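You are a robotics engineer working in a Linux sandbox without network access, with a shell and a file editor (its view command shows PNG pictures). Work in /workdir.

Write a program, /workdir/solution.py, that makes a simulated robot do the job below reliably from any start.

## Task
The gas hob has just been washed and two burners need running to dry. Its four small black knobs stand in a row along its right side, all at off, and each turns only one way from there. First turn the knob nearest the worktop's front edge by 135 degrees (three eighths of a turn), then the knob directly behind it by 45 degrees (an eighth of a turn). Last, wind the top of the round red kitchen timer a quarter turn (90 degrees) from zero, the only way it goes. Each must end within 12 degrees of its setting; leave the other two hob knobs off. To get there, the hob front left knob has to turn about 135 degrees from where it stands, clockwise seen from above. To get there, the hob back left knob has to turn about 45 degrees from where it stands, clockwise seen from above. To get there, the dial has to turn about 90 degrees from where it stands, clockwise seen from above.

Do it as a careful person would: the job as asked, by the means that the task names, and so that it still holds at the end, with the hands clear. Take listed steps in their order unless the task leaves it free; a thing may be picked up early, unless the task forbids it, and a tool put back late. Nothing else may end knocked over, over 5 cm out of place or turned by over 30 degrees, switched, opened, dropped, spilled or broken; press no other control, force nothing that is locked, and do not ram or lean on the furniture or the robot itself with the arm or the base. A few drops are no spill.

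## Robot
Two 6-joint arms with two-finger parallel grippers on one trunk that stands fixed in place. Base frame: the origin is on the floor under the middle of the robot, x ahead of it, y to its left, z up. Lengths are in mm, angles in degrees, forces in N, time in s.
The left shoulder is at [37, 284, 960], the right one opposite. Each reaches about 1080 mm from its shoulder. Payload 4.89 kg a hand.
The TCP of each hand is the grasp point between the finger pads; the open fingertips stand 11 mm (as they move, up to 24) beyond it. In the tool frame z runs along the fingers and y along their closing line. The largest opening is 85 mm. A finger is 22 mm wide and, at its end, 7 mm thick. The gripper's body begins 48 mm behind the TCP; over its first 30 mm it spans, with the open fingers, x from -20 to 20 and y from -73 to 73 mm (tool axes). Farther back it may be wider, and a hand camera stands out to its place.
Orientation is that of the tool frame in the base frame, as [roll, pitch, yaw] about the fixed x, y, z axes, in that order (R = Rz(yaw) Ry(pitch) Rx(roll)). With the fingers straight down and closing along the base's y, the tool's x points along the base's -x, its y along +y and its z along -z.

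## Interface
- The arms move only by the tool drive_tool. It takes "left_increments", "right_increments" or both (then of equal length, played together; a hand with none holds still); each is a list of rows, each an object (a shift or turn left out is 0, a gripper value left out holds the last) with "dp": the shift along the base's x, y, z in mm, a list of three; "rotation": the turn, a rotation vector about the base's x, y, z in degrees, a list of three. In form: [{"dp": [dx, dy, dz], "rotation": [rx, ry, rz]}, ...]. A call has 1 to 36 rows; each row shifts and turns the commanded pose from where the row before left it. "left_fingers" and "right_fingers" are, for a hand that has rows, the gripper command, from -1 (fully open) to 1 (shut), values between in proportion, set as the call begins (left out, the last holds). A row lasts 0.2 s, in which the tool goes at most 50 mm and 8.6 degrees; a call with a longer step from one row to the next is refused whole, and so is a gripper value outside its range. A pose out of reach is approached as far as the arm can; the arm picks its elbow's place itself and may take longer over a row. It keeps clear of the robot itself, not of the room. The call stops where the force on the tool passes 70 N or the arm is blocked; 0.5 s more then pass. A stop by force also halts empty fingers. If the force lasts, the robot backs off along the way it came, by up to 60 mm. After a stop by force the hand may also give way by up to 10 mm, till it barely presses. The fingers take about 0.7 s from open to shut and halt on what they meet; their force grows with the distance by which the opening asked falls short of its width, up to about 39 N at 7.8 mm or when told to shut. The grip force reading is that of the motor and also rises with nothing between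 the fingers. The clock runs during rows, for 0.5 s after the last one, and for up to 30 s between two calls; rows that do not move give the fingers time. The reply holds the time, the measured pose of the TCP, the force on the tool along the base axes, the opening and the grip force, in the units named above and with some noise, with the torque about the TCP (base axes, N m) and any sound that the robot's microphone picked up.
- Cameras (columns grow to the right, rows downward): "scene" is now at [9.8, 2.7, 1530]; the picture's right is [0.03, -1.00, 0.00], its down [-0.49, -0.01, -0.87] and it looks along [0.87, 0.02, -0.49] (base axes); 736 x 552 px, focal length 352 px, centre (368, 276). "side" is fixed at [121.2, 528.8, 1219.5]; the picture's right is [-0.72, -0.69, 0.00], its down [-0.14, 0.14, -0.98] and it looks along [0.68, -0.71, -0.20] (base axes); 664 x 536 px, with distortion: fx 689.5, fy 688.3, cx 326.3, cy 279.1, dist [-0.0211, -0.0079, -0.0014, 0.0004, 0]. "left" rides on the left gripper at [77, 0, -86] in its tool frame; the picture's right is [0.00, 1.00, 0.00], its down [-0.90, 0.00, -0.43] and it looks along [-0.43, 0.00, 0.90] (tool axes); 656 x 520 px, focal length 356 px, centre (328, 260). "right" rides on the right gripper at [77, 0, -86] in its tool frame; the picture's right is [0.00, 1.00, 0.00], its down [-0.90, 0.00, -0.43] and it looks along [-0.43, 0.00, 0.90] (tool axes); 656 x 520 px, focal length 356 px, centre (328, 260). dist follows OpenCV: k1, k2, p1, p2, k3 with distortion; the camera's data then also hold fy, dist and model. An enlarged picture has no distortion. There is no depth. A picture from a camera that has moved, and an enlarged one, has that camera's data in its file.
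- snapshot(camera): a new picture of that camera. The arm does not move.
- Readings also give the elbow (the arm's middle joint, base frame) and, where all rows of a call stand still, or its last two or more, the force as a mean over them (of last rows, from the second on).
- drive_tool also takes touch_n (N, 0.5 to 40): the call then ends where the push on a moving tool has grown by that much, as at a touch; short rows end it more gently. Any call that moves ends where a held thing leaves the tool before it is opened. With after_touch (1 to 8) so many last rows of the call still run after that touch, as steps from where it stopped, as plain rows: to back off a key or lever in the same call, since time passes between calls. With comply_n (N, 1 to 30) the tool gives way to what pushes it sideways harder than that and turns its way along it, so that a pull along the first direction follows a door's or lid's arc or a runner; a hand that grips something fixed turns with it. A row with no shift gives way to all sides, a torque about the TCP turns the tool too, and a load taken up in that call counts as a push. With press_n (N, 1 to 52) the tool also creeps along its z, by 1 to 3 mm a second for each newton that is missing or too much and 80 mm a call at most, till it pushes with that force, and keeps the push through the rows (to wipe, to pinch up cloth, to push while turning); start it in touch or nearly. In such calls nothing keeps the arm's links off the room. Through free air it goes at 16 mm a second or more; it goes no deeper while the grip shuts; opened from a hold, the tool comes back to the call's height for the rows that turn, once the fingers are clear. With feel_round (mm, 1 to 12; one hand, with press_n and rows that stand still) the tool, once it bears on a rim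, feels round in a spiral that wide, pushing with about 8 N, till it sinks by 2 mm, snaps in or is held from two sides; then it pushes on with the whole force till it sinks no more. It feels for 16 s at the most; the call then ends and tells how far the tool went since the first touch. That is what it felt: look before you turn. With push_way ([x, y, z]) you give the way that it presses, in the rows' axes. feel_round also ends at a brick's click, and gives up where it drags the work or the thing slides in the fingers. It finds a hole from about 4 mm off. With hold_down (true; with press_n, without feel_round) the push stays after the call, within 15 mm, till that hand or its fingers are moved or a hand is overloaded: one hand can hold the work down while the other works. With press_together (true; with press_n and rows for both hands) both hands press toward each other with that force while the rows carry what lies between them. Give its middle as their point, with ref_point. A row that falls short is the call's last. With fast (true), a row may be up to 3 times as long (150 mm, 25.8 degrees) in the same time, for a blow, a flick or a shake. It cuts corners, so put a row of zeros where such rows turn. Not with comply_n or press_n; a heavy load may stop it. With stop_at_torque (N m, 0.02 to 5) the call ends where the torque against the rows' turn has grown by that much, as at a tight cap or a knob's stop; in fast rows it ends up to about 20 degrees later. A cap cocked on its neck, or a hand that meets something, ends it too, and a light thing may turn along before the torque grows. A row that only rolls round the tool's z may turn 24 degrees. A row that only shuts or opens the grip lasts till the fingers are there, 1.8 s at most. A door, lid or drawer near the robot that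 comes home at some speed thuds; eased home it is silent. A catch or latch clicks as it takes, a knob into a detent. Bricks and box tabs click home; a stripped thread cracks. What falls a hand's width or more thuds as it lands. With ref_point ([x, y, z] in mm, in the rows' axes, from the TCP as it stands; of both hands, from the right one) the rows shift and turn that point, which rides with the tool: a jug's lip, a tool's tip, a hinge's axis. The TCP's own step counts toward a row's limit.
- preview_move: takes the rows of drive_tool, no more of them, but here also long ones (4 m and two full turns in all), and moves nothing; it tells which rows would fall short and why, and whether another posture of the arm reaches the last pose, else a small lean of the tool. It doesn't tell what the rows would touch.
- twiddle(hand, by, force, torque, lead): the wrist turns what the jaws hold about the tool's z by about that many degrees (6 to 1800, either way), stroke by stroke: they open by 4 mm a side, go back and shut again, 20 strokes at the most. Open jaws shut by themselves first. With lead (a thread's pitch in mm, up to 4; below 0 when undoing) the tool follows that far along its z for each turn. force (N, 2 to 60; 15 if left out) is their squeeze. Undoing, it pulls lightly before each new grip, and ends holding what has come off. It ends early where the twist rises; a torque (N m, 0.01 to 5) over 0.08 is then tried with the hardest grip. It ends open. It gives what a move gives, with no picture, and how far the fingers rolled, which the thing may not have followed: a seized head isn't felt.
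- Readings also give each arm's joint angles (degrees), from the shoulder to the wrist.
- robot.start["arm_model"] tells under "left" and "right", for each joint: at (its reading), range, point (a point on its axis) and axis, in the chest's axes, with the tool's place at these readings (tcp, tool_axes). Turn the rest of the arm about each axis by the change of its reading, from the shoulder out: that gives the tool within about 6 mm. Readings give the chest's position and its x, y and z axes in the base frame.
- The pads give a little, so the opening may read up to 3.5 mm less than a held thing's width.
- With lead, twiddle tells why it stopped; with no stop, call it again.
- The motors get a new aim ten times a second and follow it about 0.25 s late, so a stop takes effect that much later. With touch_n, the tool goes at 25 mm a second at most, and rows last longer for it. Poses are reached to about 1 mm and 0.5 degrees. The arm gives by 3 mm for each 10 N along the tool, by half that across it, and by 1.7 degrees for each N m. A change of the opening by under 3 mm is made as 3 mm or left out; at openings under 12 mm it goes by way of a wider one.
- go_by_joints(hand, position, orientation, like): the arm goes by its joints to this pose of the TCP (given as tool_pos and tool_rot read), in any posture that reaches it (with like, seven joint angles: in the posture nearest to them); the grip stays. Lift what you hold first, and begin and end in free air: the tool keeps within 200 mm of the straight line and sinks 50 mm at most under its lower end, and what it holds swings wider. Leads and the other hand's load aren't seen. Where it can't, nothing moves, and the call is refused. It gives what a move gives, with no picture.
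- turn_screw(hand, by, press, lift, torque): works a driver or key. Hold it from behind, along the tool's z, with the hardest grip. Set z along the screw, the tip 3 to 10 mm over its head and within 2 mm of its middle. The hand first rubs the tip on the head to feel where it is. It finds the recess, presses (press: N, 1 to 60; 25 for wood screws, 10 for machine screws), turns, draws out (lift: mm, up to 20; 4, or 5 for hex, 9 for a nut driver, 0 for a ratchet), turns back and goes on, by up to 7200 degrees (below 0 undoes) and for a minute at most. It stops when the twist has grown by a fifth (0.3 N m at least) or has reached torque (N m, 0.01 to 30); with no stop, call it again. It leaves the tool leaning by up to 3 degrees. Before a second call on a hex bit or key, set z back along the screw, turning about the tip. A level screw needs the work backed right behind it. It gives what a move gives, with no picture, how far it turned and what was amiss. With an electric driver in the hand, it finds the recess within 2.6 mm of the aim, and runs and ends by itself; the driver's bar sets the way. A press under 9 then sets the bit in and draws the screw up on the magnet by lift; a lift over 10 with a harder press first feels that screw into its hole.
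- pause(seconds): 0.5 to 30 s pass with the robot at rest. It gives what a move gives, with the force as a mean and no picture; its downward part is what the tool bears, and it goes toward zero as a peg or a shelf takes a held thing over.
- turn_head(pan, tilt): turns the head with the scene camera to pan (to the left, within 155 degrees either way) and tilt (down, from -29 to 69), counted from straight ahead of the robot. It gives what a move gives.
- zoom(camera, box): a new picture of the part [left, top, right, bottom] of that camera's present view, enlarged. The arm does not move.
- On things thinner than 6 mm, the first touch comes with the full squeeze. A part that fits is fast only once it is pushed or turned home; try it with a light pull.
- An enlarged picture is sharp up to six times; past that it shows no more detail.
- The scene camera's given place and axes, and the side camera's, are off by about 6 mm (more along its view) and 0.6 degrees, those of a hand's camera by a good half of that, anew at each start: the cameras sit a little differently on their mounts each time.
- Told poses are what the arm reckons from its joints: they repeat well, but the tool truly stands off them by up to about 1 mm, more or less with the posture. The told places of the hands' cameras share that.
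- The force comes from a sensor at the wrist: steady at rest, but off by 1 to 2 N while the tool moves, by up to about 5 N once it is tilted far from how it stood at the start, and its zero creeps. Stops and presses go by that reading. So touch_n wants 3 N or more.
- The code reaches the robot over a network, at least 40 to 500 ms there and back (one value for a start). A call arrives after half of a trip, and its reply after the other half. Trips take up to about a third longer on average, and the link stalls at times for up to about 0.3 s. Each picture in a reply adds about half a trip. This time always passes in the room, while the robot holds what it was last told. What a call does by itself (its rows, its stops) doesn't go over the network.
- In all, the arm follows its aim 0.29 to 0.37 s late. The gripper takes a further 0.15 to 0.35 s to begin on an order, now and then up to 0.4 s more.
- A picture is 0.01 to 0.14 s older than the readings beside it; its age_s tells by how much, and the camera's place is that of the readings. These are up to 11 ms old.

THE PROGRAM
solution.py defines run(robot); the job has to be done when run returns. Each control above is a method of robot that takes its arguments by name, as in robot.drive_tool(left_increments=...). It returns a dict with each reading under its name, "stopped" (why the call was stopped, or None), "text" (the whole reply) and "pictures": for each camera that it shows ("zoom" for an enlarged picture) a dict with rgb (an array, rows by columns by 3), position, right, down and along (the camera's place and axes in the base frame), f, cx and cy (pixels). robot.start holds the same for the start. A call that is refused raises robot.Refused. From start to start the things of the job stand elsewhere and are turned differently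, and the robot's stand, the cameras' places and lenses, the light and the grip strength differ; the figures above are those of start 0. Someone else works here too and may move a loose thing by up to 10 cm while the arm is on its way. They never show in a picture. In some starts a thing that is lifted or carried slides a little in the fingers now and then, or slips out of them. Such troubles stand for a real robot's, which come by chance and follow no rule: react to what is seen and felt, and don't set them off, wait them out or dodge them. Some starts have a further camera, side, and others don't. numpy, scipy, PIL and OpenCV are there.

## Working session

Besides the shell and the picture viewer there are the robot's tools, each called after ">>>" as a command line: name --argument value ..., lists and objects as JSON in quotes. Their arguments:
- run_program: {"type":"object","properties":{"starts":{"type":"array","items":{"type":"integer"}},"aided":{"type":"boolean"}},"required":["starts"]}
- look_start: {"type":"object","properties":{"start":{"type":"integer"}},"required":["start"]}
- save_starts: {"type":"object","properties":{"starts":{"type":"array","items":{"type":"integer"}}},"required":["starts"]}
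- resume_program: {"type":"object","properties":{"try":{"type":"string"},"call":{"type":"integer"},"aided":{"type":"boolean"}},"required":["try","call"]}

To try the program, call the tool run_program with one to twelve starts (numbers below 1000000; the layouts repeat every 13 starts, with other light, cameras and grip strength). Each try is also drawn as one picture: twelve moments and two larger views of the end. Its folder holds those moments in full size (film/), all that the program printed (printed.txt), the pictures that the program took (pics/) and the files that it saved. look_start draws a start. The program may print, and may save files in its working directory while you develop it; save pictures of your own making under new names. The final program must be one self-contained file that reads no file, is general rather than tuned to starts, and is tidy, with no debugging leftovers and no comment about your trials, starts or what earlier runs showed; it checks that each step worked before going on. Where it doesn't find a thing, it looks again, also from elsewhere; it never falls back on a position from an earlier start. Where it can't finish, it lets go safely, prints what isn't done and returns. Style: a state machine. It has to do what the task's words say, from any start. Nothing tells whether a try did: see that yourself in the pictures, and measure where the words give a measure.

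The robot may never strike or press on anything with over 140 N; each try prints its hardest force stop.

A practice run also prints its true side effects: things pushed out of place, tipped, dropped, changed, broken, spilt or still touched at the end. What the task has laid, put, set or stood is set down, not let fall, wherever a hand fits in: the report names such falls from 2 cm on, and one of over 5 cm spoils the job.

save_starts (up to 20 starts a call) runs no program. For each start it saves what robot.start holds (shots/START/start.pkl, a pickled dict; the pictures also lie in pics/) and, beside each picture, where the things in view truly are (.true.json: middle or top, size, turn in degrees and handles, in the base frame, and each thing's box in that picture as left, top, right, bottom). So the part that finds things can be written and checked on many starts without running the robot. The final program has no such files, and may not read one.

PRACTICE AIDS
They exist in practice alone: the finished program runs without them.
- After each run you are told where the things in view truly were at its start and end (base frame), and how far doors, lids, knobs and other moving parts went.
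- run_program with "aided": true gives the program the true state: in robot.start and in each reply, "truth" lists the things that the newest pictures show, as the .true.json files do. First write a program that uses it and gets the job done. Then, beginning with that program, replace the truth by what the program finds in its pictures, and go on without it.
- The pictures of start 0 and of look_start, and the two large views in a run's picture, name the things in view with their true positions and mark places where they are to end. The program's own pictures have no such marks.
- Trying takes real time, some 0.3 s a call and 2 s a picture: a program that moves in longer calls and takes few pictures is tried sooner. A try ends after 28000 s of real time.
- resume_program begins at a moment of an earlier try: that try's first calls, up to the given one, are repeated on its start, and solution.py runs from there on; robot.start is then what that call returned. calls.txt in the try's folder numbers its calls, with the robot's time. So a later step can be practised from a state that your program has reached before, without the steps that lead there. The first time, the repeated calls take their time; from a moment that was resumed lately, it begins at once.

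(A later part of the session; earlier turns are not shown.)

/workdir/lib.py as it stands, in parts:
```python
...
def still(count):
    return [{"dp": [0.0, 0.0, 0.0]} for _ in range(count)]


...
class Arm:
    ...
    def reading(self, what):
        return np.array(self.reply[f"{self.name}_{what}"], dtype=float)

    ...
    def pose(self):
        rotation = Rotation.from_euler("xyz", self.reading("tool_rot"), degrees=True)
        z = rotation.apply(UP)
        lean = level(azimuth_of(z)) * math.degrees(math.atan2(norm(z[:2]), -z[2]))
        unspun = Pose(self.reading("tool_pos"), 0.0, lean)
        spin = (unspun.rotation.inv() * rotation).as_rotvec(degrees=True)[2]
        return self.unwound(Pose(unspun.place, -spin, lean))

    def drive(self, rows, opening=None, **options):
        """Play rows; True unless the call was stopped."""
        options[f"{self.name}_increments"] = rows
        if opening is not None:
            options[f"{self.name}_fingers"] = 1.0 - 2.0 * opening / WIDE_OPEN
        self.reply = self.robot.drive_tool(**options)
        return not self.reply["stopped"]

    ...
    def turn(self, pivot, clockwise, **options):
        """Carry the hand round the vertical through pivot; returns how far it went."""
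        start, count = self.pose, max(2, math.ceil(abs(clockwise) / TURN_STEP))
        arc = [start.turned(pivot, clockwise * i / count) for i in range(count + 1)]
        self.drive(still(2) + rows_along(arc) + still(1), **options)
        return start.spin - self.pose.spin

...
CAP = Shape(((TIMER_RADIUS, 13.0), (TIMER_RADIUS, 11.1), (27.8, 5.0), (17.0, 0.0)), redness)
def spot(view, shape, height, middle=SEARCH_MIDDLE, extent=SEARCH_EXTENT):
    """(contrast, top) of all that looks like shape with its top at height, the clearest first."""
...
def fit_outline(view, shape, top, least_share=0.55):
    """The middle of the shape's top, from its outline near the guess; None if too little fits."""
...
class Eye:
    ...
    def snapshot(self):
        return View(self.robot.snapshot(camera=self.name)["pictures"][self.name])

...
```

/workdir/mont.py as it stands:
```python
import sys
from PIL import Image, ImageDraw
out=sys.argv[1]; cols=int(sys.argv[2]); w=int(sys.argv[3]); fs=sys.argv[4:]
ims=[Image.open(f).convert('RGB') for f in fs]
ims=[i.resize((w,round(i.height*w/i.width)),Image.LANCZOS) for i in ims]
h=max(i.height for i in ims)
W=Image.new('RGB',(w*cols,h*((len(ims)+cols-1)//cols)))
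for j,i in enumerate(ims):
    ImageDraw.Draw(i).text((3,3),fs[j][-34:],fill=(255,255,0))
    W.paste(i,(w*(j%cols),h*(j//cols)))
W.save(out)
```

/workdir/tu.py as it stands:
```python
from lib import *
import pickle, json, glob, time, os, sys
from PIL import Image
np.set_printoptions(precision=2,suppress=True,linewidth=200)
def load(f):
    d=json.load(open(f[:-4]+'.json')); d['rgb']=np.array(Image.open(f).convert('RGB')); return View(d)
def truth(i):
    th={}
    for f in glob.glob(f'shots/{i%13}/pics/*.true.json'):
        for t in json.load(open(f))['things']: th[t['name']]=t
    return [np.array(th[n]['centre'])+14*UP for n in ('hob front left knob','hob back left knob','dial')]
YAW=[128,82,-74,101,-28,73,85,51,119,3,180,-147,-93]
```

>>> run_program --starts '[1000,1001,1002,1003,1004,1005,1006,1007,1008,1009,1010,1011]'

```text
start 1000: the program ran to its end; ended at 125 s after 76 calls; force stops 0; side effects: none; picture: runs/013_start1000/film.png
truly, at the start (base frame, mm): hob front left knob middle [750.0, 115.0, 930.0], turned to 0.0 degrees (shut 0.0, open 160.0); hob back left knob middle [870.0, 115.0, 930.0], turned to 0.0 degrees (shut 0.0, open 160.0); dial middle [871.0, -235.0, 958.0], turned to 0.0 degrees (shut 0.0, open 355.0); oven temperature dial middle [639.0, 190.0, 810.0], turned to 0.0 degrees (shut 0.0, open 260.0); oven mode dial middle [639.0, 530.0, 810.0], turned to 0.0 degrees (shut 0.0, open 270.0); kitchen timer middle [871.0, -235.0, 927.0], turned -93.0 degrees
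truly, at the end (base frame, mm): hob front left knob middle [750.0, 115.0, 930.0], turned to 135.3 degrees (shut 0.0, open 160.0); hob back left knob middle [870.0, 115.0, 930.0], turned to 44.8 degrees (shut 0.0, open 160.0); dial middle [871.0, -235.0, 958.0], turned to 90.6 degrees (shut 0.0, open 355.0); oven mode dial middle [639.0, 530.0, 810.0], turned to 0.0 degrees (shut 0.0, open 270.0); blue spatula middle [713.0, 777.0, 1052.0], turned -117.0 degrees
truly, parts that move: hob front left knob turns from 0 (shut) to 160 (open) degrees: 0 at the start, 0 to 135.3 on the way, 135.3 at the end; hob back left knob turns from 0 (shut) to 160 (open) degrees: 0 at the start, 0 to 44.9 on the way, 44.8 at the end; dial turns from 0 (shut) to 355 (open) degrees: 0 at the start, 0 to 91.9 on the way, 90.6 at the end; oven temperature dial turns from 0 (shut) to 260 (open) degrees: 0 at the start, 0 to 0 on the way, 0 at the end; oven mode dial turns from 0 (shut) to 270 (open) degrees: 0 at the start, 0 to 0 on the way, 0 at the end; hob back right knob turns from 0 (shut) to 160 (open) degrees: 0 at the start, 0 to 0 on the way, 0 at the end; hob front right knob turns from 0 (shut) to 160 (open) degrees: 0 at the start, 0 to 0 on the way, 0 at the end; top cutlery unit drawer slides from 0 (shut) to 445 (open) mm: 0 at the start, 0 to 0 on the way, 0 at the end
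The front knob stands at 135.4 degrees.
The second knob stands at 44.8 degrees.
The timer stands at 0.0 degrees.
The timer stands at 91.0 degrees.
Both knobs and the timer are set.

start 1001: the program ran to its end; ended at 99 s after 75 calls; force stops 0; side effects: none; picture: runs/013_start1001/film.png
truly, at the start (base frame, mm): hob front left knob middle [750.0, 165.0, 930.0], turned to 0.0 degrees (shut 0.0, open 160.0); hob back left knob middle [870.0, 165.0, 930.0], turned to 0.0 degrees (shut 0.0, open 160.0); dial middle [667.0, -161.0, 958.0], turned to 0.0 degrees (shut 0.0, open 355.0); kitchen timer middle [667.0, -161.0, 927.0], turned 128.0 degrees; oven temperature dial middle [639.0, 240.0, 810.0], turned to 0.0 degrees (shut 0.0, open 260.0)
truly, at the end (base frame, mm): hob front left knob middle [750.0, 165.0, 930.0], turned to 135.3 degrees (shut 0.0, open 160.0); hob back left knob middle [870.0, 165.0, 930.0], turned to 45.0 degrees (shut 0.0, open 160.0); dial middle [667.0, -161.0, 958.0], turned to 88.3 degrees (shut 0.0, open 355.0); kitchen timer middle [667.0, -161.0, 927.0], turned 128.0 degrees; oven mode dial middle [639.0, 580.0, 810.0], turned to 0.0 degrees (shut 0.0, open 270.0); oven temperature dial middle [639.0, 240.0, 810.0], turned to 0.0 degrees (shut 0.0, open 260.0)
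truly, parts that move: hob front left knob turns from 0 (shut) to 160 (open) degrees: 0 at the start, 0 to 135.3 on the way, 135.3 at the end; hob back left knob turns from 0 (shut) to 160 (open) degrees: 0 at the start, 0 to 45 on the way, 45 at the end; dial turns from 0 (shut) to 355 (open) degrees: 0 at the start, 0 to 89.6 on the way, 88.3 at the end; oven temperature dial turns from 0 (shut) to 260 (open) degrees: 0 at the start, 0 to 0 on the way, 0 at the end; oven mode dial turns from 0 (shut) to 270 (open) degrees: 0 at the start, 0 to 0 on the way, 0 at the end; hob back right knob turns from 0 (shut) to 160 (open) degrees: 0 at the start, 0 to 0 on the way, 0 at the end; hob front right knob turns from 0 (shut) to 160 (open) degrees: 0 at the start, 0 to 0 on the way, 0 at the end; top cutlery unit drawer slides from 0 (shut) to 445 (open) mm: 0 at the start, 0 to 0 on the way, 0 at the end
The front knob stands at 135.9 degrees.
The second knob stands at 44.5 degrees.
The timer stands at 0.0 degrees.
The timer stands at 89.5 degrees.
Both knobs and the timer are set.

start 1002: the program ran to its end; ended at 106 s after 74 calls; force stops 0; side effects: none; picture: runs/013_start1002/film.png
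truly, at the start (base frame, mm): hob front left knob middle [800.0, 65.0, 930.0], turned to 0.0 degrees (shut 0.0, open 160.0); hob back left knob middle [920.0, 65.0, 930.0], turned to 0.0 degrees (shut 0.0, open 160.0); dial middle [839.0, -191.0, 958.0], turned to 0.0 degrees (shut 0.0, open 355.0); kitchen timer middle [839.0, -191.0, 927.0], turned 82.0 degrees; oven temperature dial middle [689.0, 140.0, 810.0], turned to 0.0 degrees (shut 0.0, open 260.0)
truly, at the end (base frame, mm): hob front left knob middle [800.0, 65.0, 930.0], turned to 134.6 degrees (shut 0.0, open 160.0); hob back left knob middle [920.0, 65.0, 930.0], turned to 44.7 degrees (shut 0.0, open 160.0); dial middle [839.0, -191.0, 958.0], turned to 90.2 degrees (shut 0.0, open 355.0); blue spatula middle [763.0, 727.0, 1052.0], turned -117.0 degrees; oven mode dial middle [689.0, 480.0, 810.0], turned to 0.0 degrees (shut 0.0, open 270.0); jam spoon middle [720.0, 780.0, 1064.0], turned -173.0 degrees
truly, parts that move: hob front left knob turns from 0 (shut) to 160 (open) degrees: 0 at the start, 0 to 134.6 on the way, 134.6 at the end; hob back left knob turns from 0 (shut) to 160 (open) degrees: 0 at the start, 0 to 44.7 on the way, 44.7 at the end; dial turns from 0 (shut) to 355 (open) degrees: 0 at the start, 0 to 91.8 on the way, 90.2 at the end; oven temperature dial turns from 0 (shut) to 260 (open) degrees: 0 at the start, 0 to 0 on the way, 0 at the end; oven mode dial turns from 0 (shut) to 270 (open) degrees: 0 at the start, 0 to 0 on the way, 0 at the end; hob back right knob turns from 0 (shut) to 160 (open) degrees: 0 at the start, 0 to 0 on the way, 0 at the end; hob front right knob turns from 0 (shut) to 160 (open) degrees: 0 at the start, 0 to 0 on the way, 0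 at the end; top cutlery unit drawer slides from 0 (shut) to 445 (open) mm: 0 at the start, 0 to 0 on the way, 0 at the end
The front knob stands at 134.6 degrees.
The second knob stands at 43.6 degrees.
The timer stands at 0.0 degrees.
The timer stands at 91.5 degrees.
Both knobs and the timer are set.

start 1003: the program ran to its end; ended at 114 s after 74 calls; force stops 0; side effects: none; picture: runs/013_start1003/film.png
truly, at the start (base frame, mm): hob front left knob middle [800.0, 65.0, 930.0], turned to 0.0 degrees (shut 0.0, open 160.0); hob back left knob middle [920.0, 65.0, 930.0], turned to 0.0 degrees (shut 0.0, open 160.0); dial middle [711.0, -44.0, 958.0], turned to 0.0 degrees (shut 0.0, open 355.0); kitchen timer middle [711.0, -44.0, 927.0], turned -74.0 degrees; oven mode dial middle [689.0, 480.0, 810.0], turned to 0.0 degrees (shut 0.0, open 270.0); oven temperature dial middle [689.0, 140.0, 810.0], turned to 0.0 degrees (shut 0.0, open 260.0); blue spatula middle [763.0, 727.0, 1052.0], turned -117.0 degrees; yellow spoon rest middle [770.0, 661.0, 918.0], turned 8.0 degrees
truly, at the end (base frame, mm): hob front left knob middle [800.0, 65.0, 930.0], turned to 134.2 degrees (shut 0.0, open 160.0); hob back left knob middle [920.0, 65.0, 930.0], turned to 45.0 degrees (shut 0.0, open 160.0); dial middle [711.0, -44.0, 958.0], turned to 90.9 degrees (shut 0.0, open 355.0); oven mode dial middle [689.0, 480.0, 810.0], turned to 0.0 degrees (shut 0.0, open 270.0); jam spoon middle [720.0, 780.0, 1064.0], turned -173.0 degrees
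truly, parts that move: hob front left knob turns from 0 (shut) to 160 (open) degrees: 0 at the start, 0 to 134.2 on the way, 134.2 at the end; hob back left knob turns from 0 (shut) to 160 (open) degrees: 0 at the start, 0 to 45 on the way, 45 at the end; dial turns from 0 (shut) to 355 (open) degrees: 0 at the start, 0 to 92.2 on the way, 90.9 at the end; oven mode dial turns from 0 (shut) to 270 (open) degrees: 0 at the start, 0 to 0 on the way, 0 at the end; oven temperature dial turns from 0 (shut) to 260 (open) degrees: 0 at the start, 0 to 0 on the way, 0 at the end; hob back right knob turns from 0 (shut) to 160 (open) degrees: 0 at the start, 0 to 0 on the way, 0 at the end; hob front right knob turns from 0 (shut) to 160 (open) degrees: 0 at the start, 0 to 0 on the way, 0 at the end; top cutlery unit drawer slides from 0 (shut) to 445 (open) mm: 0 at the start, 0 to 0 on the way, 0 at the end
The front knob stands at 134.6 degrees.
The second knob stands at 44.2 degrees.
The timer stands at 0.0 degrees.
The timer stands at 91.5 degrees.
Both knobs and the timer are set.

start 1004: the program ran to its end; ended at 183 s after 102 calls; force stops 0; side effects: none; picture: runs/013_start1004/film.png
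truly, at the start (base frame, mm): hob front left knob middle [750.0, 65.0, 930.0], turned to 0.0 degrees (shut 0.0, open 160.0); hob back left knob middle [870.0, 65.0, 930.0], turned to 0.0 degrees (shut 0.0, open 160.0); dial middle [980.0, -272.0, 958.0], turned to 0.0 degrees (shut 0.0, open 355.0); oven temperature dial middle [639.0, 140.0, 810.0], turned to 0.0 degrees (shut 0.0, open 260.0)
truly, at the end (base frame, mm): hob front left knob middle [750.0, 65.0, 930.0], turned to 134.2 degrees (shut 0.0, open 160.0); hob back left knob middle [870.0, 65.0, 930.0], turned to 45.0 degrees (shut 0.0, open 160.0); dial middle [980.0, -272.0, 958.0], turned to 88.1 degrees (shut 0.0, open 355.0); blue spatula middle [713.0, 727.0, 1052.0], turned -117.0 degrees; oven mode dial middle [639.0, 480.0, 810.0], turned to 0.0 degrees (shut 0.0, open 270.0); jam spoon middle [670.0, 780.0, 1064.0], turned -173.0 degrees; yellow spoon rest middle [720.0, 661.0, 918.0], turned 8.0 degrees
truly, parts that move: hob front left knob turns from 0 (shut) to 160 (open) degrees: 0 at the start, 0 to 134.2 on the way, 134.2 at the end; hob back left knob turns from 0 (shut) to 160 (open) degrees: 0 at the start, 0 to 45 on the way, 45 at the end; dial turns from 0 (shut) to 355 (open) degrees: 0 at the start, 0 to 89.8 on the way, 88.1 at the end; oven temperature dial turns from 0 (shut) to 260 (open) degrees: 0 at the start, 0 to 0 on the way, 0 at the end; oven mode dial turns from 0 (shut) to 270 (open) degrees: 0 at the start, 0 to 0 on the way, 0 at the end; hob back right knob turns from 0 (shut) to 160 (open) degrees: 0 at the start, 0 to 0 on the way, 0 at the end; hob front right knob turns from 0 (shut) to 160 (open) degrees: 0 at the start, 0 to 0 on the way, 0 at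 the end; top cutlery unit drawer slides from 0 (shut) to 445 (open) mm: 0 at the start, 0 to 0 on the way, 0 at the end
The front knob stands at 134.5 degrees.
The second knob stands at 45.1 degrees.
The timer stands at 0.0 degrees.
The timer stands at 46.0 degrees.
The timer stands at 89.5 degrees.
Both knobs and the timer are set.

start 1005: the program ran to its end; ended at 108 s after 76 calls; force stops 0; side effects: none; picture: runs/013_start1005/film.png
truly, at the start (base frame, mm): hob front left knob middle [750.0, 115.0, 930.0], turned to 0.0 degrees (shut 0.0, open 160.0); hob back left knob middle [870.0, 115.0, 930.0], turned to 0.0 degrees (shut 0.0, open 160.0); dial middle [746.0, -80.0, 958.0], turned to 0.0 degrees (shut 0.0, open 355.0); kitchen timer middle [746.0, -80.0, 927.0], turned -28.0 degrees; oven temperature dial middle [639.0, 190.0, 810.0], turned to 0.0 degrees (shut 0.0, open 260.0); oven mode dial middle [639.0, 530.0, 810.0], turned to 0.0 degrees (shut 0.0, open 270.0)
truly, at the end (base frame, mm): hob front left knob middle [750.0, 115.0, 930.0], turned to 134.7 degrees (shut 0.0, open 160.0); hob back left knob middle [870.0, 115.0, 930.0], turned to 45.2 degrees (shut 0.0, open 160.0); dial middle [746.0, -80.0, 958.0], turned to 89.4 degrees (shut 0.0, open 355.0); oven mode dial middle [639.0, 530.0, 810.0], turned to 0.0 degrees (shut 0.0, open 270.0); blue spatula middle [713.0, 777.0, 1052.0], turned -117.0 degrees
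truly, parts that move: hob front left knob turns from 0 (shut) to 160 (open) degrees: 0 at the start, 0 to 134.7 on the way, 134.7 at the end; hob back left knob turns from 0 (shut) to 160 (open) degrees: 0 at the start, 0 to 45.2 on the way, 45.2 at the end; dial turns from 0 (shut) to 355 (open) degrees: 0 at the start, 0 to 90.6 on the way, 89.4 at the end; oven temperature dial turns from 0 (shut) to 260 (open) degrees: 0 at the start, 0 to 0 on the way, 0 at the end; oven mode dial turns from 0 (shut) to 270 (open) degrees: 0 at the start, 0 to 0 on the way, 0 at the end; hob back right knob turns from 0 (shut) to 160 (open) degrees: 0 at the start, 0 to 0 on the way, 0 at the end; hob front right knob turns from 0 (shut) to 160 (open) degrees: 0 at the start, 0 to 0 on the way, 0 at the end; top cutlery unit drawer slides from 0 (shut) to 445 (open) mm: 0 at the start, 0 to 0 on the way, 0 at the end
The front knob stands at 135.6 degrees.
The second knob stands at 45.5 degrees.
The timer stands at 0.0 degrees.
The timer stands at 90.5 degrees.
Both knobs and the timer are set.

start 1006: the program ran to its end; ended at 194 s after 99 calls; force stops 0; side effects: none; picture: runs/013_start1006/film.png
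truly, at the start (base frame, mm): hob front left knob middle [750.0, 165.0, 930.0], turned to 0.0 degrees (shut 0.0, open 160.0); hob back left knob middle [870.0, 165.0, 930.0], turned to 0.0 degrees (shut 0.0, open 160.0); dial middle [900.0, -173.0, 958.0], turned to 0.0 degrees (shut 0.0, open 355.0); oven temperature dial middle [639.0, 240.0, 810.0], turned to 0.0 degrees (shut 0.0, open 260.0)
truly, at the end (base frame, mm): hob front left knob middle [750.0, 165.0, 930.0], turned to 135.2 degrees (shut 0.0, open 160.0); hob back left knob middle [870.0, 165.0, 930.0], turned to 45.0 degrees (shut 0.0, open 160.0); dial middle [901.0, -173.0, 958.0], turned to 87.5 degrees (shut 0.0, open 355.0); oven mode dial middle [639.0, 580.0, 810.0], turned to 0.0 degrees (shut 0.0, open 270.0); oven temperature dial middle [639.0, 240.0, 810.0], turned to 0.0 degrees (shut 0.0, open 260.0)
truly, parts that move: hob front left knob turns from 0 (shut) to 160 (open) degrees: 0 at the start, 0 to 135.2 on the way, 135.2 at the end; hob back left knob turns from 0 (shut) to 160 (open) degrees: 0 at the start, 0 to 45 on the way, 45 at the end; dial turns from 0 (shut) to 355 (open) degrees: 0 at the start, 0 to 89.5 on the way, 87.5 at the end; oven temperature dial turns from 0 (shut) to 260 (open) degrees: 0 at the start, 0 to 0 on the way, 0 at the end; oven mode dial turns from 0 (shut) to 270 (open) degrees: 0 at the start, 0 to 0 on the way, 0 at the end; hob back right knob turns from 0 (shut) to 160 (open) degrees: 0 at the start, 0 to 0 on the way, 0 at the end; hob front right knob turns from 0 (shut) to 160 (open) degrees: 0 at the start, 0 to 0 on the way, 0 at the end; top cutlery unit drawer slides from 0 (shut) to 445 (open) mm: 0 at the start, 0 to 0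 on the way, 0 at the end
The front knob stands at 135.9 degrees.
The second knob stands at 44.8 degrees.
The timer stands at 0.0 degrees.
The timer stands at 57.0 degrees.
The timer stands at 90.0 degrees.
Both knobs and the timer are set.

start 1007: the program ran to its end; ended at 111 s after 75 calls; force stops 0; side effects: none; picture: runs/013_start1007/film.png
truly, at the start (base frame, mm): hob front left knob middle [750.0, 115.0, 930.0], turned to 0.0 degrees (shut 0.0, open 160.0); hob back left knob middle [870.0, 115.0, 930.0], turned to 0.0 degrees (shut 0.0, open 160.0); dial middle [652.0, -38.0, 958.0], turned to 0.0 degrees (shut 0.0, open 355.0); kitchen timer middle [652.0, -38.0, 927.0], turned 85.0 degrees; oven temperature dial middle [639.0, 190.0, 810.0], turned to 0.0 degrees (shut 0.0, open 260.0)
truly, at the end (base frame, mm): hob front left knob middle [750.0, 115.0, 930.0], turned to 135.0 degrees (shut 0.0, open 160.0); hob back left knob middle [870.0, 115.0, 930.0], turned to 45.2 degrees (shut 0.0, open 160.0); dial middle [652.0, -38.0, 958.0], turned to 89.9 degrees (shut 0.0, open 355.0); oven mode dial middle [639.0, 530.0, 810.0], turned to 0.0 degrees (shut 0.0, open 270.0); blue spatula middle [713.0, 777.0, 1052.0], turned -117.0 degrees
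truly, parts that move: hob front left knob turns from 0 (shut) to 160 (open) degrees: 0 at the start, 0 to 135 on the way, 135 at the end; hob back left knob turns from 0 (shut) to 160 (open) degrees: 0 at the start, 0 to 45.2 on the way, 45.2 at the end; dial turns from 0 (shut) to 355 (open) degrees: 0 at the start, 0 to 91.6 on the way, 89.9 at the end; oven temperature dial turns from 0 (shut) to 260 (open) degrees: 0 at the start, 0 to 0 on the way, 0 at the end; oven mode dial turns from 0 (shut) to 270 (open) degrees: 0 at the start, 0 to 0 on the way, 0 at the end; hob back right knob turns from 0 (shut) to 160 (open) degrees: 0 at the start, 0 to 0 on the way, 0 at the end; hob front right knob turns from 0 (shut) to 160 (open) degrees: 0 at the start, 0 to 0 on the way, 0 at the end; top cutlery unit drawer slides from 0 (shut) to 445 (open) mm: 0 at the start, 0 to 0 on the way, 0 at the end
The front knob stands at 135.1 degrees.
The second knob stands at 45.0 degrees.
The timer stands at 0.0 degrees.
The timer stands at 91.5 degrees.
Both knobs and the timer are set.

start 1008: the program ran to its end; ended at 119 s after 75 calls; force stops 0; side effects: none; picture: runs/013_start1008/film.png
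truly, at the start (base frame, mm): hob front left knob middle [750.0, 115.0, 930.0], turned to 0.0 degrees (shut 0.0, open 160.0); hob back left knob middle [870.0, 115.0, 930.0], turned to 0.0 degrees (shut 0.0, open 160.0); dial middle [782.0, -66.0, 958.0], turned to 0.0 degrees (shut 0.0, open 355.0); oven temperature dial middle [639.0, 190.0, 810.0], turned to 0.0 degrees (shut 0.0, open 260.0); kitchen timer middle [782.0, -66.0, 927.0], turned 51.0 degrees
truly, at the end (base frame, mm): hob front left knob middle [750.0, 115.0, 930.0], turned to 134.7 degrees (shut 0.0, open 160.0); hob back left knob middle [870.0, 115.0, 930.0], turned to 44.7 degrees (shut 0.0, open 160.0); dial middle [782.0, -66.0, 958.0], turned to 90.1 degrees (shut 0.0, open 355.0); oven mode dial middle [639.0, 530.0, 810.0], turned to 0.0 degrees (shut 0.0, open 270.0); blue spatula middle [713.0, 777.0, 1052.0], turned -117.0 degrees
truly, parts that move: hob front left knob turns from 0 (shut) to 160 (open) degrees: 0 at the start, 0 to 134.7 on the way, 134.7 at the end; hob back left knob turns from 0 (shut) to 160 (open) degrees: 0 at the start, 0 to 44.7 on the way, 44.7 at the end; dial turns from 0 (shut) to 355 (open) degrees: 0 at the start, 0 to 91.8 on the way, 90.1 at the end; oven temperature dial turns from 0 (shut) to 260 (open) degrees: 0 at the start, 0 to 0 on the way, 0 at the end; oven mode dial turns from 0 (shut) to 270 (open) degrees: 0 at the start, 0 to 0 on the way, 0 at the end; hob back right knob turns from 0 (shut) to 160 (open) degrees: 0 at the start, 0 to 0 on the way, 0 at the end; hob front right knob turns from 0 (shut) to 160 (open) degrees: 0 at the start, 0 to 0 on the way, 0 at the end; top cutlery unit drawer slides from 0 (shut) to 445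 (open) mm: 0 at the start, 0 to 0 on the way, 0 at the end
The front knob stands at 134.5 degrees.
The second knob stands at 45.4 degrees.
The timer stands at 0.0 degrees.
The timer stands at 91.5 degrees.
Both knobs and the timer are set.

start 1009: the program ran to its end; ended at 131 s after 78 calls; force stops 0; side effects: none; picture: runs/013_start1009/film.png
truly, at the start (base frame, mm): hob front left knob middle [800.0, 65.0, 930.0], turned to 0.0 degrees (shut 0.0, open 160.0); hob back left knob middle [920.0, 65.0, 930.0], turned to 0.0 degrees (shut 0.0, open 160.0); dial middle [755.0, -197.0, 958.0], turned to 0.0 degrees (shut 0.0, open 355.0); kitchen timer middle [755.0, -197.0, 927.0], turned 119.0 degrees; oven temperature dial middle [689.0, 140.0, 810.0], turned to 0.0 degrees (shut 0.0, open 260.0); oven mode dial middle [689.0, 480.0, 810.0], turned to 0.0 degrees (shut 0.0, open 270.0)
truly, at the end (base frame, mm): hob front left knob middle [800.0, 65.0, 930.0], turned to 134.3 degrees (shut 0.0, open 160.0); hob back left knob middle [920.0, 65.0, 930.0], turned to 44.9 degrees (shut 0.0, open 160.0); dial middle [755.0, -197.0, 958.0], turned to 89.4 degrees (shut 0.0, open 355.0); oven mode dial middle [689.0, 480.0, 810.0], turned to 0.0 degrees (shut 0.0, open 270.0); jam spoon middle [720.0, 780.0, 1064.0], turned -173.0 degrees; kitchen timer middle [755.0, -197.0, 927.0], turned 119.0 degrees
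truly, parts that move: hob front left knob turns from 0 (shut) to 160 (open) degrees: 0 at the start, 0 to 134.3 on the way, 134.3 at the end; hob back left knob turns from 0 (shut) to 160 (open) degrees: 0 at the start, 0 to 44.9 on the way, 44.9 at the end; dial turns from 0 (shut) to 355 (open) degrees: 0 at the start, 0 to 91.1 on the way, 89.4 at the end; oven temperature dial turns from 0 (shut) to 260 (open) degrees: 0 at the start, 0 to 0 on the way, 0 at the end; oven mode dial turns from 0 (shut) to 270 (open) degrees: 0 at the start, 0 to 0 on the way, 0 at the end; hob back right knob turns from 0 (shut) to 160 (open) degrees: 0 at the start, 0 to 0 on the way, 0 at the end; hob front right knob turns from 0 (shut) to 160 (open) degrees: 0 at the start, 0 to 0 on the way, 0 at the end; top cutlery unit drawer slides from 0 (shut) to 445 (open) mm: 0 at the start, 0 to 0 on the way, 0 at the end
The front knob stands at 134.2 degrees.
The second knob stands at 44.5 degrees.
The timer stands at 0.0 degrees.
The timer stands at 90.5 degrees.
Both knobs and the timer are set.

start 1010: the program ran to its end; ended at 117 s after 74 calls; force stops 0; side effects: none; picture: runs/013_start1010/film.png
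truly, at the start (base frame, mm): hob front left knob middle [800.0, 165.0, 930.0], turned to 0.0 degrees (shut 0.0, open 160.0); hob back left knob middle [920.0, 165.0, 930.0], turned to 0.0 degrees (shut 0.0, open 160.0); dial middle [791.0, 33.0, 958.0], turned to 0.0 degrees (shut 0.0, open 355.0); kitchen timer middle [791.0, 33.0, 927.0], turned 3.0 degrees; oven temperature dial middle [689.0, 240.0, 810.0], turned to 0.0 degrees (shut 0.0, open 260.0)
truly, at the end (base frame, mm): hob front left knob middle [800.0, 165.0, 930.0], turned to 135.3 degrees (shut 0.0, open 160.0); hob back left knob middle [920.0, 165.0, 930.0], turned to 45.3 degrees (shut 0.0, open 160.0); dial middle [791.0, 33.0, 958.0], turned to 89.4 degrees (shut 0.0, open 355.0)
truly, parts that move: hob front left knob turns from 0 (shut) to 160 (open) degrees: 0 at the start, 0 to 135.3 on the way, 135.3 at the end; hob back left knob turns from 0 (shut) to 160 (open) degrees: 0 at the start, 0 to 45.3 on the way, 45.3 at the end; dial turns from 0 (shut) to 355 (open) degrees: 0 at the start, 0 to 91 on the way, 89.4 at the end; oven temperature dial turns from 0 (shut) to 260 (open) degrees: 0 at the start, 0 to 0 on the way, 0 at the end; hob back right knob turns from 0 (shut) to 160 (open) degrees: 0 at the start, 0 to 0 on the way, 0 at the end; hob front right knob turns from 0 (shut) to 160 (open) degrees: 0 at the start, 0 to 0 on the way, 0 at the end; top cutlery unit drawer slides from 0 (shut) to 445 (open) mm: 0 at the start, 0 to 0 on the way, 0 at the end
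The front knob stands at 135.0 degrees.
The second knob stands at 45.5 degrees.
The timer stands at 0.0 degrees.
The timer stands at 90.5 degrees.
Both knobs and the timer are set.

start 1011: the program ran to its end; ended at 177 s after 113 calls; force stops 0; side effects: none; picture: runs/013_start1011/film.png
truly, at the start (base frame, mm): hob front left knob middle [750.0, 165.0, 930.0], turned to 0.0 degrees (shut 0.0, open 160.0); hob back left knob middle [870.0, 165.0, 930.0], turned to 0.0 degrees (shut 0.0, open 160.0); dial middle [952.0, 77.0, 958.0], turned to 0.0 degrees (shut 0.0, open 355.0); oven temperature dial middle [639.0, 240.0, 810.0], turned to 0.0 degrees (shut 0.0, open 260.0); oven mode dial middle [639.0, 580.0, 810.0], turned to 0.0 degrees (shut 0.0, open 270.0); blue spatula middle [713.0, 827.0, 1052.0], turned -117.0 degrees; yellow spoon rest middle [720.0, 761.0, 918.0], turned 8.0 degrees
truly, at the end (base frame, mm): hob front left knob middle [750.0, 165.0, 930.0], turned to 135.5 degrees (shut 0.0, open 160.0); hob back left knob middle [870.0, 165.0, 930.0], turned to 45.3 degrees (shut 0.0, open 160.0); dial middle [952.0, 77.0, 958.0], turned to 89.3 degrees (shut 0.0, open 355.0); oven mode dial middle [639.0, 580.0, 810.0], turned to 0.0 degrees (shut 0.0, open 270.0); oven temperature dial middle [639.0, 240.0, 810.0], turned to 0.0 degrees (shut 0.0, open 260.0)
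truly, parts that move: hob front left knob turns from 0 (shut) to 160 (open) degrees: 0 at the start, 0 to 135.5 on the way, 135.5 at the end; hob back left knob turns from 0 (shut) to 160 (open) degrees: 0 at the start, 0 to 45.3 on the way, 45.3 at the end; dial turns from 0 (shut) to 355 (open) degrees: 0 at the start, 0 to 90.4 on the way, 89.3 at the end; oven temperature dial turns from 0 (shut) to 260 (open) degrees: 0 at the start, 0 to 0 on the way, 0 at the end; oven mode dial turns from 0 (shut) to 270 (open) degrees: 0 at the start, 0 to 0 on the way, 0 at the end; hob back right knob turns from 0 (shut) to 160 (open) degrees: 0 at the start, 0 to 0 on the way, 0 at the end; hob front right knob turns from 0 (shut) to 160 (open) degrees: 0 at the start, 0 to 0 on the way, 0 at the end; top cutlery unit drawer slides from 0 (shut) to 445 (open) mm: 0 at the start, 0 to 0 on the way, 0 at the end
The front knob stands at 135.9 degrees.
The second knob stands at 45.1 degrees.
The timer stands at 0.0 degrees.
The timer stands at 46.0 degrees.
The timer stands at 87.5 degrees.
The timer stands at 90.5 degrees.
Both knobs and the timer are set.
```

```bash
cd /workdir && cp solution.py final_v1.py; sed -n 60,80p runs/013_start1006/calls.txt; ls runs/013_start1006/film; cat > solution.py <<'E'
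def run(robot):
    print(robot.start["text"][:900])
    robot.snapshot(camera="right")
E
```

```text
60 109.1 s snapshot
61 109.8 s zoom
62 112.9 s drive_tool
63 114.5 s drive_tool
64 118.4 s drive_tool
65 118.9 s snapshot
66 119.7 s zoom
67 123.3 s drive_tool
68 129.0 s drive_tool
69 131.1 s drive_tool
70 133.3 s drive_tool
71 133.8 s snapshot
72 134.7 s zoom
73 141.6 s drive_tool
74 142.1 s snapshot
75 142.9 s zoom
76 148.9 s drive_tool
77 149.5 s snapshot
78 150.2 s zoom
79 152.5 s drive_tool
80 153.0 s snapshot
00_0s.png
01_12s.png
02_30s.png
03_46s.png
04_65s.png
05_78s.png
06_96s.png
07_109s.png
08_131s.png
09_150s.png
10_175s.png
11_194s.png
```

>>> resume_program --try "runs/013_start1006" --call 68

```text
start 1006: the program ran to its end; ended at 130 s after 1 calls; force stops 0; side effects: timer/top is still touched; picture: runs/014_start1006/film.png
truly, at the start (base frame, mm): hob front left knob middle [750.0, 165.0, 930.0], turned to 0.0 degrees (shut 0.0, open 160.0); hob back left knob middle [870.0, 165.0, 930.0], turned to 0.0 degrees (shut 0.0, open 160.0); dial middle [900.0, -173.0, 958.0], turned to 0.0 degrees (shut 0.0, open 355.0); oven temperature dial middle [639.0, 240.0, 810.0], turned to 0.0 degrees (shut 0.0, open 260.0)
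truly, at the end (base frame, mm): hob front left knob middle [750.0, 165.0, 930.0], turned to 135.2 degrees (shut 0.0, open 160.0); hob back left knob middle [870.0, 165.0, 930.0], turned to 45.0 degrees (shut 0.0, open 160.0); dial middle [900.0, -173.0, 958.0], turned to 56.8 degrees (shut 0.0, open 355.0); kitchen timer middle [900.0, -173.0, 927.0], turned 72.0 degrees; block of washing-up soap middle [980.0, -290.0, 929.0], turned 84.0 degrees; soap dish middle [980.0, -290.0, 917.0], turned 84.0 degrees; top cutlery unit drawer middle [843.0, -140.0, 756.0], slid to 0.0 (shut 0.0, open 445.0); hob back right knob middle [990.0, 165.0, 930.0], turned to 0.0 degrees (shut 0.0, open 160.0); plug middle [1164.0, -460.0, 926.0], turned -90.0 degrees; basil cutting middle [1267.0, -126.0, 1144.0], turned 0.0 degrees; hob front right knob middle [1110.0, 165.0, 930.0], turned to 0.0 degrees (shut 0.0, open 160.0); blue and white jug middle [1260.0, -275.0, 1190.0], turned 90.0 degrees; second cutlery unit drawer middle [843.0, -140.0, 577.0], slid to 0.0 (shut 0.0, open 445.0); oven mode dial middle [639.0, 580.0, 810.0], turned to 0.0 degrees (shut 0.0, open 270.0); oven temperature dial middle [639.0, 240.0, 810.0], turned to 0.0 degrees (shut 0.0, open 260.0)
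truly, parts that move: hob front left knob turns from 0 (shut) to 160 (open) degrees: 0 at the start, 0 to 135.2 on the way, 135.2 at the end; hob back left knob turns from 0 (shut) to 160 (open) degrees: 0 at the start, 0 to 45 on the way, 45 at the end; dial turns from 0 (shut) to 355 (open) degrees: 0 at the start, 0 to 56.8 on the way, 56.8 at the end; oven temperature dial turns from 0 (shut) to 260 (open) degrees: 0 at the start, 0 to 0 on the way, 0 at the end; oven mode dial turns from 0 (shut) to 270 (open) degrees: 0 at the start, 0 to 0 on the way, 0 at the end; hob back right knob turns from 0 (shut) to 160 (open) degrees: 0 at the start, 0 to 0 on the way, 0 at the end; hob front right knob turns from 0 (shut) to 160 (open) degrees: 0 at the start, 0 to 0 on the way, 0 at the end; top cutlery unit drawer slides from 0 (shut) to 445 (open) mm: 0 at the start, 0 to 0 on the way, 0 at the end
t: 129.0
left_tool_pos: [459.0, 419.1, 1180.7]
left_tool_rot: [179.8, 0.2, -179.9]
left_contact_force: [0.0, -0.1, 0.0]
left_moment: [0.03, 0.0, -0.02]
left_grip_width: 85.2
left_grip_force: 0.1
left_joint angles: [-19.4, -15.3, 0.0, 97.7, 82.6, 90.1, -19.2]
left_elbow: [-44.0, 376.2, 1370.0]
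right_tool_pos: [907.8, -176.9, 993.2]
right_tool_rot: [179.5, 10.7, 150.0]
right_contact_force: [-1.5, -3.8, 30.6]
right_moment: [0.04, 0.19, 0.14]
right_grip_width: 30.0
right_grip_force: 9.1
right_joint angles: [9.0, 55.4, 0.0, 32.6, 96.6, 96.3, 38.5]
right_elbow: [403.9, -357.9, 1201.9]
right joints allow a turn about the tool's z of: [130.0, -210.0]
chest position: [-0.9, 0.2, 959.8]
chest axes: [[1.0, 0.0, 0.001], [0.0, 1.0, -0.0001], [-0.001, 0.0001, 1.0]]
head pan, tilt: [-0.1, 36.0]
```

```bash
cd /workdir && cp final_v1.py solution.py && md5sum solution.py && ls -dt runs/* | head -2 && ls $(ls -dt runs/* | head -1)/pics | tail -5
```

```text
e2d1e9fa969c2014cc1c965d50dca00e  solution.py
runs/014_start1006
runs/013_start1006
089_right.json
089_right.png
```

```bash
cd /workdir && ls runs/013_start1006/pics | grep zoom.png | tail -12 | tr '\n' ' '; python3 - <<'E'
from PIL import Image
im=Image.open('/workdir/runs/014_start1006/pics/089_right.png'); im.crop((178,200,478,438)).resize((656,520),Image.LANCZOS).save('/tmp/c.png')
E
python3 - <<'E'
import sys; sys.path.insert(0,'/workdir')
from tu import *
for f in sorted(glob.glob('runs/013_start1006/pics/*_zoom.png'))[-13:]:
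    v=load(f); tr=np.array([900,-173,972.])
    sp=spot(v,CAP,972.,tr,20.)
    print(f[-12:],v.position, fit_outline(v,CAP,sp[0][1],0.35)-tr if sp else None)
E
```

```text
070_zoom.png 074_zoom.png 078_zoom.png 084_zoom.png 092_zoom.png 096_zoom.png 100_zoom.png 103_zoom.png 106_zoom.png 113_zoom.png 120_zoom.png 124_zoom.png 067_zoom.png [ 712.8 -226.2 1215.3] [ 0.32 -0.56  2.78]
070_zoom.png [ 817.7 -127.  1136.3] [-0.26  0.35  3.03]
074_zoom.png [ 808.3 -199.8 1134.9] [0.01 0.31 2.89]
078_zoom.png [ 856.4 -258.  1136. ] [0.37 0.27 3.33]
084_zoom.png [ 862.4 -247.  1068.5] [0.21 0.41 3.13]
092_zoom.png [ 818.1 -125.8 1128. ] [0.2  0.34 2.83]
096_zoom.png [ 986.8 -198.2 1127.3] [-0.06  0.99  2.93]
100_zoom.png [ 809.  -168.2 1138.4] [0.47 0.18 3.  ]
103_zoom.png [ 815.  -197.8 1138.6] [0.57 0.24 3.03]
106_zoom.png [ 826.1 -223.7 1137.7] [0.43 0.   3.18]
113_zoom.png [ 834.6 -219.5 1071.2] [0.24 0.46 2.89]
120_zoom.png [ 809.6 -169.  1132. ] [0.67 0.06 3.05]
124_zoom.png [ 987.2 -199.4 1125.7] [0.29 0.59 2.84]
```

```bash
cd /workdir && python3 mont.py /tmp/m.png 3 520 runs/013_start1006/pics/084_zoom.png runs/014_start1006/pics/089_right.png /tmp/c.png
```

```text
(no output)
```

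View /tmp/m.png

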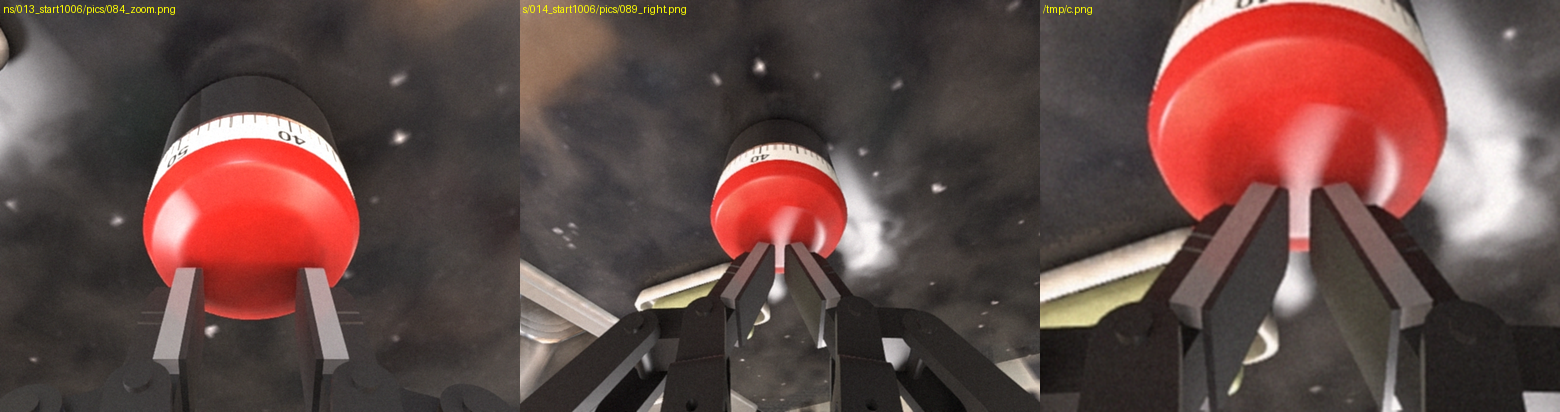

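```bash
cd /workdir && cat > mkprobe.sh <<'E'
#!/bin/sh
# usage: mkprobe.sh push arm x y
cp lib.py solution.py
cat >> solution.py <<EOF

def run(robot):
    import pickle
    st=robot.start
    class A(Arm):
        def __init__(s): s.robot,s.name,s.reply=robot,"$2",st; s.base=np.array([37.,-284. if "$2"=="right" else 284.,960.]); s.sidestep=0.
    a=A(); top=np.array([$3,$4,972.])
    a.drive(still(1))
    b={"press_n": $1, "push_way": [0.0, 0.0, -1.0]}
    z=a.pose.place[2]
    a.drive(still(6),**b); print('pressed',a.pose.place[2]-z,a.reading('grip_width'),a.reading('contact_force'))
    print(a.turn(top,92.5,**b),a.pose.place[2]-z,a.reading('grip_width'),a.reading('moment'),a.reply['stopped'])
    robot.snapshot(camera="$2")
EOF
E
chmod +x mkprobe.sh; ./mkprobe.sh 16 right 900 -173
```

```text
(no output)
```

>>> resume_program --try "runs/013_start1006" --call 64

```text
start 1006: the program ran to its end; ended at 129 s after 4 calls; force stops 0; side effects: timer/top is still touched; picture: runs/015_start1006/film.png
truly, at the start (base frame, mm): hob front left knob middle [750.0, 165.0, 930.0], turned to 0.0 degrees (shut 0.0, open 160.0); hob back left knob middle [870.0, 165.0, 930.0], turned to 0.0 degrees (shut 0.0, open 160.0); dial middle [900.0, -173.0, 958.0], turned to 0.0 degrees (shut 0.0, open 355.0); oven temperature dial middle [639.0, 240.0, 810.0], turned to 0.0 degrees (shut 0.0, open 260.0)
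truly, at the end (base frame, mm): hob front left knob middle [750.0, 165.0, 930.0], turned to 135.2 degrees (shut 0.0, open 160.0); hob back left knob middle [870.0, 165.0, 930.0], turned to 45.0 degrees (shut 0.0, open 160.0); dial middle [900.0, -173.0, 958.0], turned to 84.8 degrees (shut 0.0, open 355.0); kitchen timer middle [900.0, -173.0, 927.0], turned 73.0 degrees; block of washing-up soap middle [980.0, -290.0, 929.0], turned 84.0 degrees; soap dish middle [980.0, -290.0, 917.0], turned 84.0 degrees; top cutlery unit drawer middle [843.0, -140.0, 756.0], slid to 0.0 (shut 0.0, open 445.0); hob back right knob middle [990.0, 165.0, 930.0], turned to 0.0 degrees (shut 0.0, open 160.0); plug middle [1164.0, -460.0, 926.0], turned -90.0 degrees; basil cutting middle [1267.0, -126.0, 1144.0], turned 0.0 degrees; hob front right knob middle [1110.0, 165.0, 930.0], turned to 0.0 degrees (shut 0.0, open 160.0); blue and white jug middle [1260.0, -275.0, 1190.0], turned 90.0 degrees; second cutlery unit drawer middle [843.0, -140.0, 577.0], slid to 0.0 (shut 0.0, open 445.0); oven mode dial middle [639.0, 580.0, 810.0], turned to 0.0 degrees (shut 0.0, open 270.0); oven temperature dial middle [639.0, 240.0, 810.0], turned to 0.0 degrees (shut 0.0, open 260.0)
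truly, parts that move: hob front left knob turns from 0 (shut) to 160 (open) degrees: 0 at the start, 0 to 135.2 on the way, 135.2 at the end; hob back left knob turns from 0 (shut) to 160 (open) degrees: 0 at the start, 0 to 45 on the way, 45 at the end; dial turns from 0 (shut) to 355 (open) degrees: 0 at the start, 0 to 84.8 on the way, 84.8 at the end; oven temperature dial turns from 0 (shut) to 260 (open) degrees: 0 at the start, 0 to 0 on the way, 0 at the end; oven mode dial turns from 0 (shut) to 270 (open) degrees: 0 at the start, 0 to 0 on the way, 0 at the end; hob back right knob turns from 0 (shut) to 160 (open) degrees: 0 at the start, 0 to 0 on the way, 0 at the end; hob front right knob turns from 0 (shut) to 160 (open) degrees: 0 at the start, 0 to 0 on the way, 0 at the end; top cutlery unit drawer slides from 0 (shut) to 445 (open) mm: 0 at the start, 0 to 0 on the way, 0 at the end
pressed -0.39999999999997726 26.4 [ 0.1  0.2 17.2]
92.23603068558025 -0.2999999999999545 26.4 [-0.05  0.15  0.13] None
```

```bash
cd /workdir && ./mkprobe.sh 46 right 900 -173
```

```text
(no output)
```

>>> resume_program --try "runs/013_start1006" --call 64

```text
start 1006: the program ran to its end; ended at 130 s after 4 calls; force stops 0; side effects: timer/top is still touched; picture: runs/016_start1006/film.png
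truly, at the start (base frame, mm): hob front left knob middle [750.0, 165.0, 930.0], turned to 0.0 degrees (shut 0.0, open 160.0); hob back left knob middle [870.0, 165.0, 930.0], turned to 0.0 degrees (shut 0.0, open 160.0); dial middle [900.0, -173.0, 958.0], turned to 0.0 degrees (shut 0.0, open 355.0); oven temperature dial middle [639.0, 240.0, 810.0], turned to 0.0 degrees (shut 0.0, open 260.0)
truly, at the end (base frame, mm): hob front left knob middle [750.0, 165.0, 930.0], turned to 135.2 degrees (shut 0.0, open 160.0); hob back left knob middle [870.0, 165.0, 930.0], turned to 45.0 degrees (shut 0.0, open 160.0); dial middle [900.0, -173.0, 958.0], turned to 92.0 degrees (shut 0.0, open 355.0); kitchen timer middle [900.0, -173.0, 927.0], turned 73.0 degrees; block of washing-up soap middle [980.0, -290.0, 929.0], turned 84.0 degrees; soap dish middle [980.0, -290.0, 917.0], turned 84.0 degrees; top cutlery unit drawer middle [843.0, -140.0, 756.0], slid to 0.0 (shut 0.0, open 445.0); hob back right knob middle [990.0, 165.0, 930.0], turned to 0.0 degrees (shut 0.0, open 160.0); plug middle [1164.0, -460.0, 926.0], turned -90.0 degrees; basil cutting middle [1267.0, -126.0, 1144.0], turned 0.0 degrees; hob front right knob middle [1110.0, 165.0, 930.0], turned to 0.0 degrees (shut 0.0, open 160.0); blue and white jug middle [1260.0, -275.0, 1190.0], turned 90.0 degrees; second cutlery unit drawer middle [843.0, -140.0, 577.0], slid to 0.0 (shut 0.0, open 445.0); oven mode dial middle [639.0, 580.0, 810.0], turned to 0.0 degrees (shut 0.0, open 270.0); oven temperature dial middle [639.0, 240.0, 810.0], turned to 0.0 degrees (shut 0.0, open 260.0)
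truly, parts that move: hob front left knob turns from 0 (shut) to 160 (open) degrees: 0 at the start, 0 to 135.2 on the way, 135.2 at the end; hob back left knob turns from 0 (shut) to 160 (open) degrees: 0 at the start, 0 to 45 on the way, 45 at the end; dial turns from 0 (shut) to 355 (open) degrees: 0 at the start, 0 to 92 on the way, 92 at the end; oven temperature dial turns from 0 (shut) to 260 (open) degrees: 0 at the start, 0 to 0 on the way, 0 at the end; top cutlery unit drawer slides from 0 (shut) to 445 (open) mm: 0 at the start, 0 to 0 on the way, 0 at the end; hob back right knob turns from 0 (shut) to 160 (open) degrees: 0 at the start, 0 to 0 on the way, 0 at the end; hob front right knob turns from 0 (shut) to 160 (open) degrees: 0 at the start, 0 to 0 on the way, 0 at the end; second cutlery unit drawer slides from 0 (shut) to 445 (open) mm: 0 at the start, 0 to 0 on the way, 0 at the end
pressed -1.1000000000000227 28.8 [-3.5  2.3 44. ]
92.30608667779651 -0.5 25.2 [-0.08  0.64  0.17] None
```

```bash
cd /workdir && cp final_v1.py solution.py && md5sum solution.py
```

```text
e2d1e9fa969c2014cc1c965d50dca00e  solution.py
```

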